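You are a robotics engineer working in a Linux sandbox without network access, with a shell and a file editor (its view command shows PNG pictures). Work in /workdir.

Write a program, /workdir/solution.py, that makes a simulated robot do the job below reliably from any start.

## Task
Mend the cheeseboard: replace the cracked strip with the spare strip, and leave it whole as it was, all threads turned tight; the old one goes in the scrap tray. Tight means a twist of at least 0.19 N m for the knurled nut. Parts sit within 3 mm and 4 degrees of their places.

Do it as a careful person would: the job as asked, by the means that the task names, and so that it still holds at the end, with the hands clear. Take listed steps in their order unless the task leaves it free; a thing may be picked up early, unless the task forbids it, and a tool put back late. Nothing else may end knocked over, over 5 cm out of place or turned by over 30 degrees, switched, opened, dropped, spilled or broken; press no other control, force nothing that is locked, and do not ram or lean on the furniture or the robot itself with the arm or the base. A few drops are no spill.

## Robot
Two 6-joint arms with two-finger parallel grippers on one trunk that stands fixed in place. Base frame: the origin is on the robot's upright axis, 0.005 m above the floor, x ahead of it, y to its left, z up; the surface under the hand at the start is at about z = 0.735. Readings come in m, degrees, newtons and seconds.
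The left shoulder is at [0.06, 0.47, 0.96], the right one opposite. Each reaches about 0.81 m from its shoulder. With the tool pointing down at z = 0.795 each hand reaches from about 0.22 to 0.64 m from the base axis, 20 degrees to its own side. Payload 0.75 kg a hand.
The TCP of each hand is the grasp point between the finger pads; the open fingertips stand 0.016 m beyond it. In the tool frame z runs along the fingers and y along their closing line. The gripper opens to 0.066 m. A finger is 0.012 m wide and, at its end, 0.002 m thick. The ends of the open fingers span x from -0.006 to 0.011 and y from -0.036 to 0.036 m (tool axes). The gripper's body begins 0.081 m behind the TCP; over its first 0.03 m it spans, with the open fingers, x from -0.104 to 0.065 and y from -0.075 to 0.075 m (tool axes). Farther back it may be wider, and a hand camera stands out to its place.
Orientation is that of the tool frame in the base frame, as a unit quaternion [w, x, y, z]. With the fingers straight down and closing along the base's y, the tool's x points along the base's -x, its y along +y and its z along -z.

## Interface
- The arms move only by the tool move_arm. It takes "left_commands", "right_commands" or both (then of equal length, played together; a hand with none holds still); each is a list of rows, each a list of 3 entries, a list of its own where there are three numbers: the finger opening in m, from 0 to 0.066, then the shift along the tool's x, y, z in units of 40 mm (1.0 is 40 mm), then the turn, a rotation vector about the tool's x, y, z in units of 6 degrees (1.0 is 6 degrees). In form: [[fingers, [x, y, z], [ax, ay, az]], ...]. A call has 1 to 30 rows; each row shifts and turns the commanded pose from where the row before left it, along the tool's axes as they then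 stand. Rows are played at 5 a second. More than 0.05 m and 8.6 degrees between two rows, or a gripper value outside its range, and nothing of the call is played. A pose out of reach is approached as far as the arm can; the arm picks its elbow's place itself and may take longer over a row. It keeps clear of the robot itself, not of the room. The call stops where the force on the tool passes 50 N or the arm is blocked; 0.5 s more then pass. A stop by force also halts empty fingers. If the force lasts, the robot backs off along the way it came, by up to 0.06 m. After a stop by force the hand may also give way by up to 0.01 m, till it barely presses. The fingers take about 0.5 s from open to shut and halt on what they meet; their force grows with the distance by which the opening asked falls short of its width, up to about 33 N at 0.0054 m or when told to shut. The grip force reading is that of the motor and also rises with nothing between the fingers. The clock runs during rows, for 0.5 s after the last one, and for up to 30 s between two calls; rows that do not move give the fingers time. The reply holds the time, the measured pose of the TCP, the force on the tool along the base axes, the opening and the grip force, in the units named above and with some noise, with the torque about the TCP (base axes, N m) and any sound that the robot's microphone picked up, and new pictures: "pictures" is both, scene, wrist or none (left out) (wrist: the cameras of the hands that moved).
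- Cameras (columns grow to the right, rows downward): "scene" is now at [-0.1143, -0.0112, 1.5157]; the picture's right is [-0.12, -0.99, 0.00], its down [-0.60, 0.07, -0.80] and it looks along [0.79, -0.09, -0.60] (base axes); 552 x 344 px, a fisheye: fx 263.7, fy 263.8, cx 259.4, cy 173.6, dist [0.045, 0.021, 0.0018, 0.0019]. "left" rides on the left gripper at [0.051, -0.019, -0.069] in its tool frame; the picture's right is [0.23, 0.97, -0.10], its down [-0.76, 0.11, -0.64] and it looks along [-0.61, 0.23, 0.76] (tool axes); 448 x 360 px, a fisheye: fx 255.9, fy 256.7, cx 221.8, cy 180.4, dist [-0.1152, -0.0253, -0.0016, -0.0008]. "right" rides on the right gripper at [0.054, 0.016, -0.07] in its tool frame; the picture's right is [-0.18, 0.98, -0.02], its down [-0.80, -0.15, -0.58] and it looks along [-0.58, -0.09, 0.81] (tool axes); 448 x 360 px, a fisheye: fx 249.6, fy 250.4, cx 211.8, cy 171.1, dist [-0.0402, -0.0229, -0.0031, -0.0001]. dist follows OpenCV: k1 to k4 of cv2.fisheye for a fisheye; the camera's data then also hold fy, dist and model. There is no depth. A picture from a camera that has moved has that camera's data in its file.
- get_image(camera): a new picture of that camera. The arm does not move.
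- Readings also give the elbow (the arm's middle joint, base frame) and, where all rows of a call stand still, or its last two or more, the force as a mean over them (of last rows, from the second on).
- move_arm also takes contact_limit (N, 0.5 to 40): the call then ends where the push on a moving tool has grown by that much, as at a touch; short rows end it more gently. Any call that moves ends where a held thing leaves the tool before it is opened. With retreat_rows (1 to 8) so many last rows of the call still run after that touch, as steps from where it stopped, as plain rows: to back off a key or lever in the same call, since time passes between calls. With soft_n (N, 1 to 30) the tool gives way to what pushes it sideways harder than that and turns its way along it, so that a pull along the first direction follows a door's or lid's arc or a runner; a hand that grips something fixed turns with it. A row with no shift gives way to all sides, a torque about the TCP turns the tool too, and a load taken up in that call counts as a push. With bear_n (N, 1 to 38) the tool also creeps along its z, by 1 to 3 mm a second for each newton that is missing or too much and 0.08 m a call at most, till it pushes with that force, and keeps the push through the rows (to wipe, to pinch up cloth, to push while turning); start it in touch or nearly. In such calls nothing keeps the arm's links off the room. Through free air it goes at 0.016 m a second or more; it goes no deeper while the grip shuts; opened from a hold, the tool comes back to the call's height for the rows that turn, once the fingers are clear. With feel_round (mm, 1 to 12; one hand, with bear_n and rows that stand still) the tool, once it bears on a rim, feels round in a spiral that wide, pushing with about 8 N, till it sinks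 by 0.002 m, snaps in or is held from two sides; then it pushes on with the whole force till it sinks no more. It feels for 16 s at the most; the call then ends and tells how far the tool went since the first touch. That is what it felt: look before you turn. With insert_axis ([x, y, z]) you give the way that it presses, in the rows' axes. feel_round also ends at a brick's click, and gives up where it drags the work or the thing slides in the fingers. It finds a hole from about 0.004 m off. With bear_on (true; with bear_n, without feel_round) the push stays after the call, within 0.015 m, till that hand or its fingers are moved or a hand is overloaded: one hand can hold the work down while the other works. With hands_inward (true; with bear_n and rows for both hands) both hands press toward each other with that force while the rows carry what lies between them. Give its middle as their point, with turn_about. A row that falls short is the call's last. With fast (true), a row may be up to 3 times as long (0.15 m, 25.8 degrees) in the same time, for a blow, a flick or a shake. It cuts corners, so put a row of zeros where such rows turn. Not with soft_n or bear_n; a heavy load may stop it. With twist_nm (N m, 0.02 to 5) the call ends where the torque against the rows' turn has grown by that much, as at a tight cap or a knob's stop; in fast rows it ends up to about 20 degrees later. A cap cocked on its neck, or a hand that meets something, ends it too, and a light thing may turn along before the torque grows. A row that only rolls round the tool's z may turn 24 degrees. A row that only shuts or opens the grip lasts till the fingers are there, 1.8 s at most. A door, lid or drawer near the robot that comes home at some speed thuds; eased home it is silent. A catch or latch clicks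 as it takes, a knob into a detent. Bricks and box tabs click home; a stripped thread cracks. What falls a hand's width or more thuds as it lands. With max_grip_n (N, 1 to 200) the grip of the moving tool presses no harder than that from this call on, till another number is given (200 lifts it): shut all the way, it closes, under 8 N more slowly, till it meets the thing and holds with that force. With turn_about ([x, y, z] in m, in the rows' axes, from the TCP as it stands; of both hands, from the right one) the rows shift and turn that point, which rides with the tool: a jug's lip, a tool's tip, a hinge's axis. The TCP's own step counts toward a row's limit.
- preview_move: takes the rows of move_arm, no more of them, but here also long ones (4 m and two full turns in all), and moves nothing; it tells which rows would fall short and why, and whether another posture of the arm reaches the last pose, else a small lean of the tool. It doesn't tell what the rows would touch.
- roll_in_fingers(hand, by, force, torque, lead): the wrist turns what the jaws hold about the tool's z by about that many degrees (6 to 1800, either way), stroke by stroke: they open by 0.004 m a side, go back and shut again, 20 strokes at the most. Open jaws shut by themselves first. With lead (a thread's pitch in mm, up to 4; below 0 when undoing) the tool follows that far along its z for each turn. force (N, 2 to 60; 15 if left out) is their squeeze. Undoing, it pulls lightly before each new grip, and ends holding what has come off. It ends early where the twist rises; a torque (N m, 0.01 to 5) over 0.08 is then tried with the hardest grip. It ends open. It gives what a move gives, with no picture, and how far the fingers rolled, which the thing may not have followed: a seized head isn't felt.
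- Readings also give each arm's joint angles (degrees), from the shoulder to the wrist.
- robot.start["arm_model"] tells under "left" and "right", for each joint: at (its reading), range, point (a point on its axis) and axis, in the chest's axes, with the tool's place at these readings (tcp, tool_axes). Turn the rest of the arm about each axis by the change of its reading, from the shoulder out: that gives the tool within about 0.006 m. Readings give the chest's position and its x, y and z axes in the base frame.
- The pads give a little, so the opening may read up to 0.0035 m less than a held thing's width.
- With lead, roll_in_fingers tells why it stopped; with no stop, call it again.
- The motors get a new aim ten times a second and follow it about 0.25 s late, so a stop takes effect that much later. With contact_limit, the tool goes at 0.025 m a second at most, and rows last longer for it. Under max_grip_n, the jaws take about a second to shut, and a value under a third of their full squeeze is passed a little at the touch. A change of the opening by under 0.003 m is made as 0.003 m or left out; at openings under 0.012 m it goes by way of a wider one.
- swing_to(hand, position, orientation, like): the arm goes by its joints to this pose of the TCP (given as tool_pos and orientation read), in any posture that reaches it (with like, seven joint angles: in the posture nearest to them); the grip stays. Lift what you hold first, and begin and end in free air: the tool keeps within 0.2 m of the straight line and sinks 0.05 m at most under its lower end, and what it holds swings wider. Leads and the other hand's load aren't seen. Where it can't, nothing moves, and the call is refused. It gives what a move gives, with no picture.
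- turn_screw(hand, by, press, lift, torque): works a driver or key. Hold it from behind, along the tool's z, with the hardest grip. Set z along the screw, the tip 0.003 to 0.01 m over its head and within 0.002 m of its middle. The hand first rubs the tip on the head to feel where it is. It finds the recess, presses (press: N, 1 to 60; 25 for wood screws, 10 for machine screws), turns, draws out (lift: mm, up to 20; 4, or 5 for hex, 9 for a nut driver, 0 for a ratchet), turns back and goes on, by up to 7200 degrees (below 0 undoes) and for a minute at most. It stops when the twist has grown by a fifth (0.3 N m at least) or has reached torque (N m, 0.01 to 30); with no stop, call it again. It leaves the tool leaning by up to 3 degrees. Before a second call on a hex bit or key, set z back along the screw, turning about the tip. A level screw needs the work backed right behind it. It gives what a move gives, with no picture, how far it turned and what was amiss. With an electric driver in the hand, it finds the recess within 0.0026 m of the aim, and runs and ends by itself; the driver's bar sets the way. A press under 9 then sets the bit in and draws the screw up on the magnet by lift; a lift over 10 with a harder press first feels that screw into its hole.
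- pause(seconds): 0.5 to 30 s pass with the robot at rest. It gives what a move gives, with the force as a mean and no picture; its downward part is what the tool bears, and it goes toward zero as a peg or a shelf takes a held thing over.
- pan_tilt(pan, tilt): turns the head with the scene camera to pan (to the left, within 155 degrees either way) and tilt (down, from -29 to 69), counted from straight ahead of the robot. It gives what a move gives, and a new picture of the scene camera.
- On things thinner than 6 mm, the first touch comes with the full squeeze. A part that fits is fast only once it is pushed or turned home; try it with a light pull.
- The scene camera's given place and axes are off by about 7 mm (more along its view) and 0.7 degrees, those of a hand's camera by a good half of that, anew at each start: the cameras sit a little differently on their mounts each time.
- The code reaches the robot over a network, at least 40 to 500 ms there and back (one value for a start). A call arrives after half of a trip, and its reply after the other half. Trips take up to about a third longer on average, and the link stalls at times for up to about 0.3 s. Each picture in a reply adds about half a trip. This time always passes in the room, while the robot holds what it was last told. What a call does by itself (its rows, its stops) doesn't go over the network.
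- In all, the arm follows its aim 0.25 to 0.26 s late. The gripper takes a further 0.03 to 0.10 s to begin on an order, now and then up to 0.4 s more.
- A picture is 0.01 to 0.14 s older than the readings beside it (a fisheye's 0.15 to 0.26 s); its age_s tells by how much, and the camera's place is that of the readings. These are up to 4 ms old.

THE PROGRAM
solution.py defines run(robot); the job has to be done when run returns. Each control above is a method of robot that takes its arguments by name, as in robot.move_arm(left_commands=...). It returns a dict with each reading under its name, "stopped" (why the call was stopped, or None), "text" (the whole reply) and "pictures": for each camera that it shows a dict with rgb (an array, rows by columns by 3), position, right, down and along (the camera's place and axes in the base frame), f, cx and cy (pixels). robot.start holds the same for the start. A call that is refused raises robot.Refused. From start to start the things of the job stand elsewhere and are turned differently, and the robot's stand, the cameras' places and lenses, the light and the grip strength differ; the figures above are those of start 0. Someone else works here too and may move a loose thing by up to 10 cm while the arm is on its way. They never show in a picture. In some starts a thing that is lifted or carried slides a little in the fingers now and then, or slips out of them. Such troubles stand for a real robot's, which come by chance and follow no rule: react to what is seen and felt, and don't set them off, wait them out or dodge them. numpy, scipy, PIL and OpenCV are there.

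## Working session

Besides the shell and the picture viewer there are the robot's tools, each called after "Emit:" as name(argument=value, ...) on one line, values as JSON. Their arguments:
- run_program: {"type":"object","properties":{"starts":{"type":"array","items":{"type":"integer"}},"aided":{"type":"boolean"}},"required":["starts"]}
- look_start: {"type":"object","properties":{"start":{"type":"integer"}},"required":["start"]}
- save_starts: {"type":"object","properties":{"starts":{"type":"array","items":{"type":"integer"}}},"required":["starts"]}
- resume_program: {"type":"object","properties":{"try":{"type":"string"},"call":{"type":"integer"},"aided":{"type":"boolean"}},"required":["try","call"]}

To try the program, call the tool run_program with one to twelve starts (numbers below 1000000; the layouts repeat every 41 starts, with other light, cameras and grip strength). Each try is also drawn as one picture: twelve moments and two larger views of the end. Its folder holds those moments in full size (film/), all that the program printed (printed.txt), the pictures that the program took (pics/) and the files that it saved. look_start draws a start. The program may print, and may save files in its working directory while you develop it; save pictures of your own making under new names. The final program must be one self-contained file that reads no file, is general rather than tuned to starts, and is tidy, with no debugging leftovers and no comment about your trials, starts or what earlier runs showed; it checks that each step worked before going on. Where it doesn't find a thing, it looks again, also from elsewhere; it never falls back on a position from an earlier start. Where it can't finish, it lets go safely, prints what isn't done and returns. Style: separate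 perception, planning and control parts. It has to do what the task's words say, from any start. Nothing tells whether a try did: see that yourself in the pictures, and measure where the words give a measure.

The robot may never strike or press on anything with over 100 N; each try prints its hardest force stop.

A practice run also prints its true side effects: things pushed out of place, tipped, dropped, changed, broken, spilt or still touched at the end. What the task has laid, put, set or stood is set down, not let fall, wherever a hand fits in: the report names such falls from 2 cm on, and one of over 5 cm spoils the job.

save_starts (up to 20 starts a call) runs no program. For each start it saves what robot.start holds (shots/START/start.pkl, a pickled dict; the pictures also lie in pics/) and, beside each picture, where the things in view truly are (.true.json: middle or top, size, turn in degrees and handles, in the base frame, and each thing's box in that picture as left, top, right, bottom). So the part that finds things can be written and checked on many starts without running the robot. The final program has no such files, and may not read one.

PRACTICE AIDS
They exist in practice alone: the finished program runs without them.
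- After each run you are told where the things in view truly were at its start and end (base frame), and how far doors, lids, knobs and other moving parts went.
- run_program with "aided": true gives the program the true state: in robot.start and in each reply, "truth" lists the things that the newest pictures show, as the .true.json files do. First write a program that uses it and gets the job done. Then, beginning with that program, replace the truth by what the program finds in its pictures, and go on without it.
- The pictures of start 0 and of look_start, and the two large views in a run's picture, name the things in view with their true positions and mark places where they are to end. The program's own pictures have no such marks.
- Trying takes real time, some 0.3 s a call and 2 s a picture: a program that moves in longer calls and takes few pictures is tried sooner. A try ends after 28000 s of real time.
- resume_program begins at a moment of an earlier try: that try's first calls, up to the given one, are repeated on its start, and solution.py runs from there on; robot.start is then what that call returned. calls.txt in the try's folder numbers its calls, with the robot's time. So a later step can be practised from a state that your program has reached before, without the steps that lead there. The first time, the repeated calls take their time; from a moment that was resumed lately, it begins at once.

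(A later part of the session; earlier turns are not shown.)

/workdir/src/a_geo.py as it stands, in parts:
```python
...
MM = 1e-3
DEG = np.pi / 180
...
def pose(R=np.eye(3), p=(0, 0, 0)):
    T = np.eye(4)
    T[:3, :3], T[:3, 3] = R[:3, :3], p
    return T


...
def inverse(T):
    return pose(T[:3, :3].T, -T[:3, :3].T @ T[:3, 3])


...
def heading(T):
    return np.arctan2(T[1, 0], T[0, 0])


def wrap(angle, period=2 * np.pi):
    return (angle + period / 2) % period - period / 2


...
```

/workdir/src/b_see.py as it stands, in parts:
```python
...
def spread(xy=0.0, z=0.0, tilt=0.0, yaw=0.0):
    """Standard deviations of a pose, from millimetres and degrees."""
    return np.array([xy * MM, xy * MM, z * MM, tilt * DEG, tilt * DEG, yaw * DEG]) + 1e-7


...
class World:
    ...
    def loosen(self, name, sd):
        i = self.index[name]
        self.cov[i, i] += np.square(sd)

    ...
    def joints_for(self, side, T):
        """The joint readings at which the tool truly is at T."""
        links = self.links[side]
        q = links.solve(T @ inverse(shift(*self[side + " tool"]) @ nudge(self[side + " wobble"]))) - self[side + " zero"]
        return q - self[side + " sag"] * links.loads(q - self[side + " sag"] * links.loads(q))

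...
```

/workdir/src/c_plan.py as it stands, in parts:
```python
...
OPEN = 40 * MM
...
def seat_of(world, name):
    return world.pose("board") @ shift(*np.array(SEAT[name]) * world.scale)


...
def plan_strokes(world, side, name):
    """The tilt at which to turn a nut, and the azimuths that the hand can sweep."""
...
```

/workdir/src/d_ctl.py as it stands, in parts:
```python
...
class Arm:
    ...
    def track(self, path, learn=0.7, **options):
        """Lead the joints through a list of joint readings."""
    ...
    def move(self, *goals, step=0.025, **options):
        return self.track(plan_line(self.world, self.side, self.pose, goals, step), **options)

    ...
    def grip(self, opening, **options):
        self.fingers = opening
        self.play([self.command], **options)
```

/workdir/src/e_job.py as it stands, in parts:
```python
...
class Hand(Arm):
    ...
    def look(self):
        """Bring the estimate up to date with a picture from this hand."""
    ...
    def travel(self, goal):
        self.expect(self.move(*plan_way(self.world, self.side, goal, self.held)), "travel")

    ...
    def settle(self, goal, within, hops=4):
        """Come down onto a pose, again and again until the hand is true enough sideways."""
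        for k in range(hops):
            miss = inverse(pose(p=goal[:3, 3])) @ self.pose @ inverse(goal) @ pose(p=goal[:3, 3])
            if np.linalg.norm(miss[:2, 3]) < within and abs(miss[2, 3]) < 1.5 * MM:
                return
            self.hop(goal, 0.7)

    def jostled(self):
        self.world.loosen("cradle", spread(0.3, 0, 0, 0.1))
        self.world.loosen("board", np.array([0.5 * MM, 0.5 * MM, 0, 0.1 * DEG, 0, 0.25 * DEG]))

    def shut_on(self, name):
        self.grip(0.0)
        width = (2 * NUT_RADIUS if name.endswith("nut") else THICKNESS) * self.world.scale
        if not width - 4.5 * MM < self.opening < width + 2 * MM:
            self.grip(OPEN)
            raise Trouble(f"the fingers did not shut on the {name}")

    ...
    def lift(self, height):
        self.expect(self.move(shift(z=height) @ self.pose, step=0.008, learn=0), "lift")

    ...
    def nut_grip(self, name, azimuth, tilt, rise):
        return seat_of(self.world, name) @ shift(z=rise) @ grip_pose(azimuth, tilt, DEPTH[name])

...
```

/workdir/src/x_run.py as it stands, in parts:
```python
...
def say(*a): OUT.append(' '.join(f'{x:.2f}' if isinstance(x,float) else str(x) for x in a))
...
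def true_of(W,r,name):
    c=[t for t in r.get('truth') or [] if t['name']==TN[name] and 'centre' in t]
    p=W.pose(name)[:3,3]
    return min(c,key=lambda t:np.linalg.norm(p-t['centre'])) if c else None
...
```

```bash
cd /workdir && for s in 1 4; do grep -E 'cmd|nut [-0-9]|TEXT|STOP' runs/019_start$s/out.txt | grep -v truth | python3 -c "
import sys,re
for l in sys.stdin:
    m=re.match(r'\d+ (\S+) cmd (\S+) read (\S+) tz (\S+) tn (\S+) F \[(.*)\] nut (\S+) b (\S+) (\S+)',l)
    if not m: print('\n'+l.strip()); continue
    g=m.groups(); print(f'{g[0]}: lag{(float(g[1])-float(g[2])+180)%360-180:.1f} {g[3]}/{g[4]} n{g[6][:-3]} b{g[7][:-3]}',end=' | ')
"; done
```

```text
near nut 0.00 56
open: lag0.1 0.03/0.03 n-83 b-83 | shut: lag0.1 0.00/-0.01 n-83 b-83 | 2: lag0.3 -0.07/-0.08 n-82 b-83 | 4: lag0.3 -0.06/-0.07 n-80 b-83 | 6: lag0.7 -0.08/-0.09 n-78 b-83 | 8: lag0.6 -0.08/-0.09 n-76 b-83 | 11: lag0.5 -0.06/-0.07 n-73 b-83 | 14: lag0.5 -0.04/-0.06 n-70 b-83 | 18: lag0.3 -0.04/-0.06 n-66 b-83 | 24: lag0.5 -0.05/-0.08 n-60 b-83 | 30: lag0.2 -0.04/-0.04 n-53 b-83 | 36: lag0.6 -0.06/-0.05 n-48 b-83 | 30: lag-0.4 0.07/0.08 n-53 b-83 | 24: lag-0.4 0.06/0.07 n-59 b-83 | 20: lag-0.5 0.03/0.04 n-63 b-83 | 16: lag-0.3 0.07/0.07 n-67 b-83 | 13: lag-0.2 0.07/0.08 n-70 b-83 | 10: lag-0.6 0.06/0.06 n-73 b-83 | 8: lag-0.7 0.01/0.00 n-75 b-83 | 6: lag-0.5 0.06/0.07 n-77 b-83 | 4: lag-0.5 0.05/0.05 n-79 b-83 | 2: lag-0.7 0.09/0.09 n-80 b-84 | 0: lag-0.5 0.07/0.06 n-82 b-84 | -2: lag-0.9 0.10/0.11 n-84 b-84 | -4: lag-0.9 0.10/0.10 n-86 b-84 | -6: lag-1.0 0.11/0.11 n-88 b-84 | -8: lag-1.1 0.11/0.11 n-90 b-84 | -11: lag-0.7 0.12/0.12 n-93 b-84 | -14: lag-1.0 0.13/0.13 n-95 b-84 | -18: lag-1.4 0.15/0.16 n-99 b-84 | -22: lag-1.2 0.19/0.20 n-103 b-84 | -26: lag-1.1 0.20/0.20 n-106 b-84 | -32: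 lag-1.6 0.28/0.30 n-111 b-84 | open: lag-0.4 0.05/0.07 n-111 b-83 | 
far nut -8.00 30
open: lag-0.3 0.06/0.06 n-83 b-83 | shut: lag-0.3 0.03/0.03 n-84 b-83 | 2: lag0.2 -0.05/-0.05 n-82 b-83 | 4: lag0.3 -0.08/-0.08 n-80 b-83 | 6: lag0.2 -0.05/-0.05 n-78 b-83 | 8: lag0.3 -0.05/-0.04 n-76 b-83 | 11: lag-0.1 -0.04/-0.03 n-73 b-83 | 14: lag-0.1 -0.08/-0.07 n-70 b-83 | 18: lag0.2 -0.05/-0.05 n-67 b-83 | 24: lag-0.1 -0.08/-0.06 n-60 b-83 | 30: lag0.2 -0.06/-0.04 n-55 b-83 | 36: lag-0.1 -0.06/-0.04 n-49 b-83 | 30: lag-0.2 0.03/0.01 n-55 b-83 | 24: lag-0.3 0.10/0.10 n-61 b-83 | 20: lag-0.5 0.07/0.07 n-65 b-83 | 16: lag-0.3 0.02/0.02 n-69 b-83 | 13: lag-0.3 0.04/0.04 n-72 b-83 | 10: lag-0.1 0.05/0.05 n-75 b-83 | 8: lag-0.3 0.03/0.03 n-77 b-83 | 6: lag-0.4 0.05/0.05 n-79 b-83 | 4: lag-0.6 0.03/0.03 n-81 b-83 | 2: lag-0.6 0.08/0.08 n-83 b-83 | 0: lag-0.5 0.04/0.04 n-85 b-83 | -2: lag-0.7 0.05/0.05 n-87 b-83 | -4: lag-0.6 0.10/0.10 n-89 b-83 | -6: lag-0.8 0.07/0.07 n-91 b-84 | -8: lag-0.5 0.12/0.11 n-93 b-84 | -11: lag-0.8 0.15/0.14 n-96 b-84 | -14: lag-1.1 0.12/0.12 n-99 b-84 | -18: lag-1.0 0.19/0.18 n-103 b-84 | -22: lag-1.2 0.23/0.22 n-107 b-84 | -26: lag-1.3 0.27/0.25 n-110 b-84 | -32: lag-1.3 0.35/0.33 n-116 b-84 | open: lag-0.4 0.05/0.04 n-116 b-84 | 
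near nut 0.00 56
open: lag0.0 0.02/0.02 n-90 b-90 | shut: lag0.1 0.02/0.02 n-90 b-90 | 2: lag0.7 -0.12/-0.12 n-88 b-90 | 4: lag1.0 -0.13/-0.14 n-86 b-90 | 6: lag0.7 -0.16/-0.17 n-84 b-90 | 8: lag0.9 -0.12/-0.13 n-82 b-90 | 11: lag0.6 -0.15/-0.16 n-79 b-90 | 14: lag0.7 -0.09/-0.10 n-76 b-90 | 18: lag0.6 -0.08/-0.09 n-72 b-90 | 24: lag0.7 -0.07/-0.10 n-66 b-90 | 30: lag0.5 -0.05/-0.08 n-60 b-90 | 36: lag0.5 -0.06/-0.08 n-54 b-90 | 30: lag-0.6 0.09/0.05 n-60 b-90 | 24: lag-0.4 0.09/0.09 n-66 b-90 | 20: lag-0.6 0.10/0.08 n-69 b-90 | 16: lag-0.4 0.08/0.06 n-74 b-90 | 13: lag-0.5 0.11/0.11 n-76 b-90 | 10: lag-0.7 0.08/0.06 n-79 b-90 | 8: lag-0.4 0.10/0.09 n-81 b-90 | 6: lag-0.6 0.14/0.13 n-83 b-90 | 4: lag-0.3 0.11/0.10 n-85 b-90 | 2: lag-0.5 0.15/0.14 n-87 b-90 | 0: lag-1.0 0.18/0.18 n-89 b-90 | -2: lag-0.9 0.16/0.17 n-90 b-90 | -4: lag-0.8 0.20/0.20 n-93 b-90 | -6: lag-1.2 0.18/0.18 n-94 b-90 | -8: lag-1.0 0.22/0.21 n-95 b-90 | -11: lag-0.8 0.24/0.23 n-98 b-90 | -14: lag-1.0 0.29/0.28 n-101 b-90 | -18: lag-1.3 0.30/0.29 n-104 b-90 | -22: lag-1.8 0.36/0.35 n-108 b-90 | -26: lag-1.6 0.38/0.38 n-111 b-90 | -32: lag-1.9 0.41/0.42 n-116 b-90 | open: lag-0.2 0.02/0.04 n-116 b-90 | 
far nut -40.00 19
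open: lag-0.3 0.01/0.01 n-90 b-90 | shut: lag-0.7 0.02/0.01 n-90 b-90 | 2: lag-0.1 -0.07/-0.07 n-88 b-90 | 4: lag0.5 -0.05/-0.05 n-87 b-90 | 6: lag0.6 -0.12/-0.15 n-85 b-90 | 8: lag0.6 -0.05/-0.07 n-83 b-90 | 11: lag0.6 -0.08/-0.11 n-81 b-90 | 14: lag0.6 -0.14/-0.17 n-78 b-90 | 18: lag0.4 -0.13/-0.17 n-74 b-90 | 24: lag0.3 -0.11/-0.16 n-68 b-90 | 30: lag0.4 -0.09/-0.14 n-62 b-90 | 36: lag0.1 -0.10/-0.16 n-55 b-90 | 30: lag0.6 0.16/0.20 n-61 b-90 | 24: lag0.5 0.11/0.15 n-67 b-90 | 20: lag1.0 0.16/0.21 n-72 b-90 | 16: lag0.6 0.14/0.19 n-75 b-90 | 13: lag0.1 0.08/0.09 n-78 b-90 | 10: lag0.4 -0.02/-0.00 n-81 b-90 | 8: lag0.3 0.07/0.09 n-83 b-90 | 6: lag0.2 0.08/0.11 n-85 b-90 | 4: lag-0.2 0.09/0.11 n-87 b-90 | 2: lag0.0 0.10/0.11 n-90 b-90 | 0: lag-0.1 0.12/0.13 n-91 b-90 | -2: lag-0.3 0.11/0.12 n-93 b-90 | -4: lag-0.4 0.18/0.19 n-95 b-90 | -6: lag-0.6 0.19/0.20 n-97 b-90 | -8: lag-0.2 0.21/0.22 n-99 b-90 | -11: lag-0.4 0.24/0.25 n-102 b-90 | -14: lag-0.1 0.28/0.30 n-105 b-90 | -18: lag-0.7 0.34/0.36 n-108 b-90 | -22: lag-1.0 0.26/0.27 n-112 b-90 | -26: lag-1.1 0.48/0.52 n-116 b-90 | -32: lag-1.2 0.47/0.51 n-119 b-90 | open: lag-1.1 0.05/0.07 n-119 b-90 | 
```

```bash
cd /workdir && cat > src/x_e7.py <<'E'
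def experiment(J,i):
    if i<1: return False
    W=J.world; L=J.left
    def st(tag,name):
        r=L.reply; t=true_of(W,r,name); b=true_of(W,r,'handle'); c=true_of(W,r,'cradle')
        F=np.array(r['left_wrist_force']); tq=np.array(r['left_ft_torque'])+np.cross(L.pose[:3,3]-W.pose(name)[:3,3],F)
        say(f"{tag}: {tq[2]:.2f} n{(t['yaw']-b['yaw']+180)%360-180:.0f} b{b['yaw']:.0f} h{heading(inverse(G(0))@L.pose)/DEG/-np.cos(tilt):.0f}")
    for name in('near nut','far nut'):
        tilt,az=plan_strokes(W,'left',name); a0=az[len(az)//2]; say('\n',name,tilt/DEG,len(az))
        G=lambda a,z=0:L.nut_grip(name,a0+a*DEG,tilt,z)
        Q=lambda aa:[W.joints_for('left',G(a)) for a in aa]
        L.fingers=OPEN; L.travel(G(-48,.025)); L.jostled(); L.look(); L.move(G(-48),step=.008); L.settle(G(-48),.7*MM); L.look()
        L.move(G(-24),G(0)); L.shut_on(name); L.track(Q(range(6,49,6)),0); st('ccw',name)
        for step,tw in((6,.15),(6,.25),(3,.25),(6,.1)):
            L.track(Q(range(48-step,-53,-step)),0,twist_nm=tw); st(f'\ncw step{step} tw{tw}',name)
            a=heading(inverse(seat_of(W,name))@L.pose)-a0; a=wrap(a)/DEG
            L.track(Q(np.linspace(a,48,14)[1:]),0); st('ccw',name)
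        L.track(Q(range(42,-19,-6)),0); st('cw',name)
        L.grip(OPEN); L.track(Q(range(-12,49,6))); L.shut_on(name)
        for a in range(42,-49,-6):
            L.move(G(a),learn=0); st(a-66,name)
        L.grip(OPEN); st('open',name); L.lift(.03); W.loosen('cradle',spread(5,0,0,4)); L.look()
    return True
E
./mk.sh a_geo.py b_see.py c_plan.py d_ctl.py e_job.py x_run.py x_e7.py
```

```text
(no output)
```

Emit:
run_program(starts=[1,4], aided=true)

```text
start 1: the program ran to its end; ended at 188 s after 84 calls; force stops 0; side effects: none; picture: runs/020_start1/film.png
truly, at the start (base frame, m): rod strip middle [0.4, 0.103, 0.836], turned -83.0 degrees; padauk board strip middle [0.4, 0.103, 0.78], turned -83.0 degrees; maple board strip middle [0.4, 0.103, 0.799], turned -83.0 degrees; spare strip middle [0.421, 0.403, 0.759], turned -83.0 degrees; maple board strip middle [0.4, 0.103, 0.862], turned -83.0 degrees; handle strip middle [0.4, 0.103, 0.895], turned -83.0 degrees; knurled nut middle [0.392, 0.174, 0.923], turned -83.0 degrees; knurled nut middle [0.409, 0.032, 0.923], turned -83.0 degrees; cracked strip middle [0.4, 0.103, 0.831], turned -83.0 degrees; scrap tray top [0.498, -0.176, 0.736], turned -93.0 degrees; board cradle middle [0.4, 0.103, 0.748], turned -83.0 degrees; repair parts board middle [0.336, 0.393, 0.739], turned -83.0 degrees; scrap tray middle [0.498, -0.176, 0.751], turned -93.0 degrees; leaflet middle [0.684, 0.176, 0.864], turned -89.0 degrees
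truly, at the end (base frame, m): rod strip middle [0.4, 0.104, 0.836], turned -84.0 degrees; padauk board strip middle [0.4, 0.104, 0.78], turned -84.0 degrees; maple board strip middle [0.4, 0.104, 0.799], turned -84.0 degrees; spare strip middle [0.421, 0.403, 0.759], turned -83.0 degrees; maple board strip middle [0.4, 0.104, 0.862], turned -84.0 degrees; handle strip middle [0.4, 0.104, 0.895], turned -84.0 degrees; knurled nut middle [0.392, 0.174, 0.923], turned -128.0 degrees; knurled nut middle [0.408, 0.033, 0.923], turned -129.0 degrees; cracked strip middle [0.4, 0.104, 0.831], turned -84.0 degrees; scrap tray top [0.498, -0.176, 0.736], turned -93.0 degrees; board cradle middle [0.4, 0.103, 0.748], turned -83.0 degrees; scrap tray middle [0.498, -0.176, 0.751], turned -93.0 degrees; leaflet middle [0.684, 0.176, 0.864], turned -89.0 degrees; repair parts board middle [0.336, 0.393, 0.739], turned -83.0 degrees
end 84

start 4: the program ran to its end; ended at 203 s after 90 calls; force stops 0; side effects: none; picture: runs/020_start4/film.png
truly, at the start (base frame, m): rod strip middle [0.416, 0.019, 0.848], turned -90.0 degrees; padauk board strip middle [0.416, 0.019, 0.788], turned -90.0 degrees; maple board strip middle [0.416, 0.019, 0.809], turned -90.0 degrees; spare strip middle [0.479, 0.314, 0.766], turned -90.0 degrees; maple board strip middle [0.416, 0.019, 0.877], turned -90.0 degrees; handle strip middle [0.416, 0.019, 0.913], turned -90.0 degrees; knurled nut middle [0.416, 0.096, 0.944], turned -90.0 degrees; knurled nut middle [0.416, -0.059, 0.944], turned -90.0 degrees; cracked strip middle [0.416, 0.019, 0.843], turned -90.0 degrees; scrap tray top [0.379, -0.298, 0.74], turned -91.0 degrees; board cradle middle [0.416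, 0.019, 0.753], turned -90.0 degrees; scrap tray middle [0.379, -0.298, 0.756], turned -91.0 degrees; repair parts board middle [0.386, 0.314, 0.743], turned -90.0 degrees
truly, at the end (base frame, m): rod strip middle [0.416, 0.018, 0.848], turned -90.0 degrees; padauk board strip middle [0.416, 0.018, 0.788], turned -90.0 degrees; maple board strip middle [0.416, 0.018, 0.809], turned -90.0 degrees; spare strip middle [0.479, 0.314, 0.766], turned -90.0 degrees; maple board strip middle [0.416, 0.018, 0.877], turned -90.0 degrees; handle strip middle [0.416, 0.018, 0.913], turned -90.0 degrees; knurled nut middle [0.416, 0.096, 0.944], turned -124.0 degrees; knurled nut middle [0.416, -0.059, 0.944], turned -131.0 degrees; cracked strip middle [0.416, 0.018, 0.843], turned -90.0 degrees; scrap tray top [0.379, -0.298, 0.74], turned -91.0 degrees; board cradle middle [0.416, 0.019, 0.753], turned -90.0 degrees; leaflet middle [0.678, -0.075, 0.868], turned -93.0 degrees; scrap tray middle [0.379, -0.298, 0.756], turned -91.0 degrees; repair parts board middle [0.386, 0.314, 0.743], turned -90.0 degrees
end 90
```

```bash
cd /workdir && for s in 1 4; do grep -v -E 'truth|look|STOP|===|TEXT' runs/020_start$s/out.txt | sed 's/^$/@/' | tr '\n' '|' | tr '@' '\n'; echo; grep -E 'TEXT' runs/020_start$s/out.txt | cut -c1-220 | head -4;  done; grep -h heard runs/020*/out.txt
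```

```text
| near nut 0.00 56|ccw: -0.05 n48 b-83 h48|
|cw step6 tw0.15: -0.21 n-25 b-83 h-28|ccw: -0.02 n52 b-83 h49|
|cw step6 tw0.25: -0.18 n-34 b-83 h-37|ccw: -0.08 n51 b-83 h49|
|cw step3 tw0.25: -0.15 n-34 b-83 h-38|ccw: -0.09 n51 b-83 h49|
|cw step6 tw0.1: -0.10 n-17 b-83 h-19|ccw: -0.09 n51 b-83 h49|cw: 0.14 n-13 b-84 h-17|-24: 0.25 n-16 b-83 h43|-30: 0.28 n-21 b-83 h37|-36: 0.25 n-25 b-84 h31|-42: 0.32 n-30 b-84 h25|-48: 0.35 n-34 b-84 h20|-54: 0.41 n-39 b-84 h14|-60: 0.38 n-42 b-84 h8|-66: 0.25 n-43 b-84 h1|-72: 0.19 n-43 b-84 h-5|-78: 0.11 n-43 b-84 h-12|-84: 0.21 n-43 b-84 h-17|-90: 0.41 n-43 b-84 h-22|-96: 0.35 n-44 b-84 h-29|-102: 0.21 n-44 b-84 h-35|-108: 0.10 n-44 b-84 h-41|-114: 0.20 n-44 b-84 h-47|open: 0.04 n-44 b-84 h-48|
| far nut -8.00 30|ccw: -0.03 n45 b-83 h48|
|cw step6 tw0.15: -0.11 n-35 b-84 h-32|ccw: -0.02 n38 b-83 h48|
|cw step6 tw0.25: 0.34 n-44 b-84 h-46|ccw: -0.04 n36 b-83 h48|
|cw step3 tw0.25: -0.12 n-31 b-84 h-23|ccw: -0.03 n39 b-83 h48|
|cw step6 tw0.1: -0.13 n-14 b-84 h-5|ccw: -0.04 n38 b-83 h48|cw: 0.22 n-25 b-84 h-17|-24: 0.23 n-27 b-83 h43|-30: 0.26 n-30 b-84 h37|-36: 0.36 n-35 b-84 h31|-42: 0.40 n-39 b-84 h26|-48: 0.33 n-42 b-84 h20|-54: 0.28 n-43 b-84 h13|-60: 0.19 n-43 b-84 h7|-66: 0.13 n-43 b-84 h1|-72: 0.26 n-43 b-84 h-5|-78: 0.43 n-43 b-84 h-10|-84: 0.33 n-44 b-84 h-16|-90: 0.15 n-44 b-84 h-23|-96: 0.07 n-45 b-84 h-29|-102: 0.19 n-45 b-84 h-35|-108: 0.35 n-45 b-84 h-40|-114: 0.34 n-45 b-84 h-46|open: 0.02 n-45 b-84 h-48|
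   TEXT 16 ['stopped in row 14 (left hand): the torque grew by the amount asked; the commanded pose is now the measured one']
   TEXT 18 ['stopped in row 16 (left hand): the torque grew by the amount asked; the commanded pose is now the measured one']
   TEXT 20 ['stopped in row 30 (left hand): the torque grew by the amount asked; the commanded pose is now the measured one']
   TEXT 22 ['stopped in row 12 (left hand): the torque grew by the amount asked; the commanded pose is now the measured one']

| near nut 0.00 56|ccw: -0.12 n48 b-90 h48|
|cw step6 tw0.15: -0.14 n-4 b-90 h-5|ccw: -0.06 n49 b-90 h49|
|cw step6 tw0.25: -0.25 n-18 b-90 h-21|ccw: -0.04 n52 b-90 h49|
|cw step3 tw0.25: 0.46 n-34 b-90 h-48|ccw: -0.11 n50 b-90 h49|
|cw step6 tw0.1: -0.13 n3 b-90 h2|ccw: -0.11 n49 b-90 h48|cw: 0.31 n-14 b-90 h-16|-24: 0.37 n-15 b-90 h43|-30: 0.37 n-19 b-90 h38|-36: 0.43 n-24 b-90 h32|-42: 0.54 n-28 b-90 h26|-48: 0.46 n-31 b-90 h20|-54: 0.45 n-32 b-90 h14|-60: 0.32 n-32 b-90 h8|-66: 0.17 n-32 b-90 h1|-72: 0.31 n-32 b-90 h-4|-78: 0.52 n-33 b-90 h-10|-84: 0.44 n-33 b-90 h-16|-90: 0.36 n-33 b-90 h-22|-96: 0.28 n-33 b-90 h-29|-102: 0.33 n-33 b-90 h-35|-108: 0.49 n-34 b-90 h-40|-114: 0.43 n-34 b-90 h-46|open: 0.03 n-34 b-90 h-46|
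| far nut -40.00 18|ccw: -0.20 n47 b-90 h46|
|cw step6 tw0.15: -0.33 n-26 b-90 h-22|ccw: -0.30 n41 b-90 h46|
|cw step6 tw0.25: -0.34 n-34 b-90 h-27|ccw: -0.26 n39 b-90 h47|
|cw step3 tw0.25: -0.20 n-34 b-90 h-27|ccw: -0.26 n39 b-90 h47|
|cw step6 tw0.1: -0.11 n0 b-90 h9|ccw: -0.19 n39 b-90 h46|cw: 0.46 n-26 b-90 h-17|-24: 0.61 n-27 b-90 h42|-30: 0.61 n-31 b-90 h37|-36: 0.62 n-35 b-90 h32|-42: 0.61 n-38 b-90 h26|-48: 0.50 n-38 b-90 h20|-54: 0.36 n-38 b-90 h13|-60: 0.17 n-38 b-90 h7|-66: 0.35 n-39 b-90 h1|-72: 0.44 n-39 b-90 h-4|-78: 0.44 n-39 b-90 h-10|-84: 0.44 n-40 b-90 h-16|-90: 0.28 n-40 b-90 h-22|-96: 0.45 n-40 b-90 h-28|-102: 0.64 n-40 b-90 h-33|-108: 0.59 n-41 b-90 h-39|-114: 0.56 n-41 b-90 h-44|open: -0.01 n-41 b-90 h-44|
   TEXT 20 ['stopped in row 10 (left hand): the torque grew by the amount asked; the commanded pose is now the measured one']
   TEXT 22 ['stopped in row 14 (left hand): the torque grew by the amount asked; the commanded pose is now the measured one']
   TEXT 27 ['stopped in row 9 (left hand): the torque grew by the amount asked; the commanded pose is now the measured one']
   TEXT 60 ['stopped in row 13 (left hand): the torque grew by the amount asked; the commanded pose is now the measured one']
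```

```bash
cd /workdir && ls -la . src runs && cat mk.sh && cat src/a_geo.py
```

```text
.:
total 180
drwxr-xr-x  9 agent agent  4096 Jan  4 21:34 .
drwxr-xr-x 22 root  root   4096 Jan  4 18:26 ..
drwxr-xr-x  2 agent agent  4096 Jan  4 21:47 __pycache__
-rw-r--r--  1 agent agent  2167 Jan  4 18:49 dev.py
-rw-r--r--  1 agent agent  1616 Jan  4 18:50 exp1.py
-rw-r--r--  1 agent agent  1454 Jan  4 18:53 exp2.py
-rw-r--r--  1 agent agent  6109 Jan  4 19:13 geomfit.py
-rw-r--r--  1 agent agent   786 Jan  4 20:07 hand.py
-rw-r--r--  1 agent agent   798 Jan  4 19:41 jt.py
-rw-r--r--  1 agent agent  2081 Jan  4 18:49 kin.py
-rw-r--r--  1 agent agent  1649 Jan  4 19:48 lagfit.py
-rw-r--r--  1 agent agent   816 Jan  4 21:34 lg.py
-rwxr-xr-x  1 agent agent   210 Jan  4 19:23 mk.sh
-rw-r--r--  1 agent agent  2608 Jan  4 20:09 mock.py
-rw-r--r--  1 agent agent   204 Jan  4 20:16 mockall.sh
-rw-r--r--  1 agent agent   610 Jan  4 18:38 mont.py
drwxr-xr-x  2 agent agent  4096 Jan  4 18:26 pics
-rw-r--r--  1 agent agent   910 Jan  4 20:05 plate.py
-rw-r--r--  1 agent agent  1323 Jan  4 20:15 plate2.py
drwxr-xr-x 34 agent agent  4096 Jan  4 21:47 runs
drwxr-xr-x 42 agent agent  4096 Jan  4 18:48 shots
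-rw-r--r--  1 agent agent 62419 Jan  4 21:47 solution.py
drwxr-xr-x  2 agent agent  4096 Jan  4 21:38 src
drwxr-xr-x  3 agent agent  4096 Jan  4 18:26 start0
-rw-r--r--  1 agent agent  1265 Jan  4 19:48 strokes.py
-rw-r--r--  1 agent agent  1292 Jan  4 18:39 truth.py
drwxr-xr-x  2 agent agent  4096 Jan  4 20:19 v
-rw-r--r--  1 agent agent  4688 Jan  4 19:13 vis0.py

runs:
total 136
drwxr-xr-x 34 agent agent 4096 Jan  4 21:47 .
drwxr-xr-x  9 agent agent 4096 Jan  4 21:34 ..
drwxr-xr-x  3 agent agent 4096 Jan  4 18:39 002_start9
drwxr-xr-x  4 agent agent 4096 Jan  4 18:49 004_start1
drwxr-xr-x  4 agent agent 4096 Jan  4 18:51 005_start1
drwxr-xr-x  4 agent agent 4096 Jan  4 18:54 006_start1
drwxr-xr-x  4 agent agent 4096 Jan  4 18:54 006_start4
drwxr-xr-x  4 agent agent 4096 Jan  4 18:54 006_start9
drwxr-xr-x  4 agent agent 4096 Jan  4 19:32 007_start1
drwxr-xr-x  4 agent agent 4096 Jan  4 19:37 008_start1
drwxr-xr-x  4 agent agent 4096 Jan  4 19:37 008_start2
drwxr-xr-x  4 agent agent 4096 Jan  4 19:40 009_start1
drwxr-xr-x  4 agent agent 4096 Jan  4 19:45 010_start1
drwxr-xr-x  4 agent agent 4096 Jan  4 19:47 011_start1
drwxr-xr-x  4 agent agent 4096 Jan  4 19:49 012_start1
drwxr-xr-x  4 agent agent 4096 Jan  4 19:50 012_start6
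drwxr-xr-x  4 agent agent 4096 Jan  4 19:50 012_start8
drwxr-xr-x  4 agent agent 4096 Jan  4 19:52 013_start1
drwxr-xr-x  4 agent agent 4096 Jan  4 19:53 014_start1
drwxr-xr-x  4 agent agent 4096 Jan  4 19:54 015_start1
drwxr-xr-x  4 agent agent 4096 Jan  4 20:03 016_start1
drwxr-xr-x  4 agent agent 4096 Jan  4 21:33 017_start1
drwxr-xr-x  4 agent agent 4096 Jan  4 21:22 017_start2
drwxr-xr-x  4 agent agent 4096 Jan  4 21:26 017_start3
drwxr-xr-x  4 agent agent 4096 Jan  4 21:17 017_start4
drwxr-xr-x  4 agent agent 4096 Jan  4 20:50 017_start5
drwxr-xr-x  4 agent agent 4096 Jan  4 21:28 017_start6
drwxr-xr-x  4 agent agent 4096 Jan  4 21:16 017_start8
drwxr-xr-x  4 agent agent 4096 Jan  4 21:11 017_start9
drwxr-xr-x  4 agent agent 4096 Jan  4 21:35 018_start1
drwxr-xr-x  4 agent agent 4096 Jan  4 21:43 019_start1
drwxr-xr-x  4 agent agent 4096 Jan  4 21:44 019_start4
drwxr-xr-x  4 agent agent 4096 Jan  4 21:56 020_start1
drwxr-xr-x  4 agent agent 4096 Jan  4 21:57 020_start4

src:
total 104
drwxr-xr-x 2 agent agent  4096 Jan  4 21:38 .
drwxr-xr-x 9 agent agent  4096 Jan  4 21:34 ..
-rw-r--r-- 1 agent agent  4171 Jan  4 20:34 a_geo.py
-rw-r--r-- 1 agent agent 23774 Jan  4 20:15 b_see.py
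-rw-r--r-- 1 agent agent  9008 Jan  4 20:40 c_plan.py
-rw-r--r-- 1 agent agent  3785 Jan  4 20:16 d_ctl.py
-rw-r--r-- 1 agent agent 15362 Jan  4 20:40 e_job.py
-rw-r--r-- 1 agent agent  1918 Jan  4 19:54 x_dev.py
-rw-r--r-- 1 agent agent  2244 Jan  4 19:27 x_e3.py
-rw-r--r-- 1 agent agent   779 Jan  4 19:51 x_e4.py
-rw-r--r-- 1 agent agent  2365 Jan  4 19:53 x_e5.py
-rw-r--r-- 1 agent agent   996 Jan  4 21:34 x_e6.py
-rw-r--r-- 1 agent agent  1528 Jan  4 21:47 x_e7.py
-rw-r--r-- 1 agent agent  4892 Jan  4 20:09 x_run.py
#!/bin/bash
# concatenate development modules from src/ into solution.py
cd /workdir/src; cat "$@" | grep -v -E '^from [a-z]_[a-z_0-9]* import' > /workdir/solution.py
python3 -m py_compile /workdir/solution.py
"""Mend the cheeseboard: swap the cracked strip for the spare and tighten both nuts.

The file has five parts: geometry, perception, planning, control and the job itself.
Lengths are in metres and angles in radians unless a name says otherwise.
"""

import copy
import itertools

import cv2
import numpy as np
from scipy.spatial import cKDTree
from scipy.spatial.transform import Rotation

MM = 1e-3
DEG = np.pi / 180


class Trouble(Exception):
    """A step could not be done or could not be confirmed."""


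# ======================================================================================
# Geometry
# ======================================================================================

def unit(v):
    v = np.asarray(v, float)
    return v / (np.linalg.norm(v, axis=-1, keepdims=True) + 1e-12)


def rot(vector):
    return cv2.Rodrigues(np.array(vector, float))[0]


def rotvec(R):
    return Rotation.from_matrix(R[:3, :3]).as_rotvec()


def pose(R=np.eye(3), p=(0, 0, 0)):
    T = np.eye(4)
    T[:3, :3], T[:3, 3] = R[:3, :3], p
    return T


def shift(x=0.0, y=0.0, z=0.0):
    return pose(p=(x, y, z))


def turn(x=0.0, y=0.0, z=0.0):
    return pose(rot((x, y, z)))


def nudge(twist):
    return pose(rot(twist[3:]), twist[:3])


def inverse(T):
    return pose(T[:3, :3].T, -T[:3, :3].T @ T[:3, 3])


def apply(T, points):
    return np.asarray(points) @ T[:3, :3].T + T[:3, 3]


def heading(T):
    return np.arctan2(T[1, 0], T[0, 0])


def wrap(angle, period=2 * np.pi):
    return (angle + period / 2) % period - period / 2


def between(A, B, share):
    w = rotvec(A[:3, :3].T @ B[:3, :3])
    return pose(A[:3, :3] @ rot(w * share), A[:3, 3] + share * (B[:3, 3] - A[:3, 3]))


def apart(A, B):
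    """Distance and angle between two poses."""
    D = inverse(A) @ B
    return np.linalg.norm(D[:3, 3]), np.linalg.norm(rotvec(D))


def read_pose(reply, side):
    w, x, y, z = reply[side + "_orientation"]
    return pose(Rotation.from_quat([x, y, z, w]).as_matrix(), reply[side + "_tool_pos"])


class Linkage:
    """An arm as swing, shoulder, elbow, forearm roll, wrist bend and tool roll."""

    LOW = np.array([-170, -85, 14, -170, 12, -172]) * DEG
    HIGH = np.array([170, 78, 160, 170, 122, 172]) * DEG

    def __init__(self, start, side):
        model = start["arm_model"][side]
        joints = np.array([model["point"][i] for i in (1, 3, 5)] + [model["tcp"]])
        self.shoulder = joints[0] + start["chest position"]
        self.upper, self.fore, self.hand = np.linalg.norm(np.diff(joints, axis=0), axis=1)

    def frames(self, q):
        elbow = shift(*self.shoulder) @ turn(z=q[0]) @ turn(y=q[1]) @ shift(z=self.upper)
        wrist = elbow @ turn(y=q[2]) @ shift(z=self.fore) @ turn(z=q[3])
        return elbow, wrist, wrist @ turn(y=q[4]) @ shift(z=self.hand) @ turn(z=q[5])

    def forward(self, q):
        return self.frames(q)[2]

    def solve(self, T):
        """Joint angles with the elbow up and the wrist bent forward."""
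        w = T[:3, 3] - self.hand * T[:3, 2] - self.shoulder
        a, b = self.upper, self.fore
        elbow = np.arccos(np.clip((w @ w - a * a - b * b) / (2 * a * b), -1, 1))
        lift = np.arctan2(np.hypot(w[0], w[1]), w[2]) - np.arctan2(b * np.sin(elbow), a + b * np.cos(elbow))
        swing = np.arctan2(w[1], w[0])
        R = (turn(z=swing) @ turn(y=lift + elbow))[:3, :3].T @ T[:3, :3]
        return np.array([swing, lift, elbow, np.arctan2(R[1, 2], R[0, 2]),
                         np.arccos(np.clip(R[2, 2], -1, 1)), np.arctan2(R[2, 1], -R[2, 0])])

    def allows(self, q, margin=0.0):
        return bool(np.all(q > self.LOW + margin) and np.all(q < self.HIGH - margin))

    def loads(self, q):
        """Rough torque of the arm's own weight on each joint, in N m."""
        elbow, wrist, tool = self.frames(q)
        s, e, w = self.shoulder, elbow[:3, 3], wrist[:3, 3]
        hand = 9 * 0.08 * tool[:3, 2]
        fore = hand + 14 * (w - e)
        upper = fore + 25 * (e - s)
        axes = elbow[:3, 1], elbow[:3, 1], wrist[:3, 2], wrist[:3, 1]
        return np.array([0, *(a[1] * m[0] - a[0] * m[1] for a, m in zip(axes, (upper, fore, hand, hand))), 0])
```

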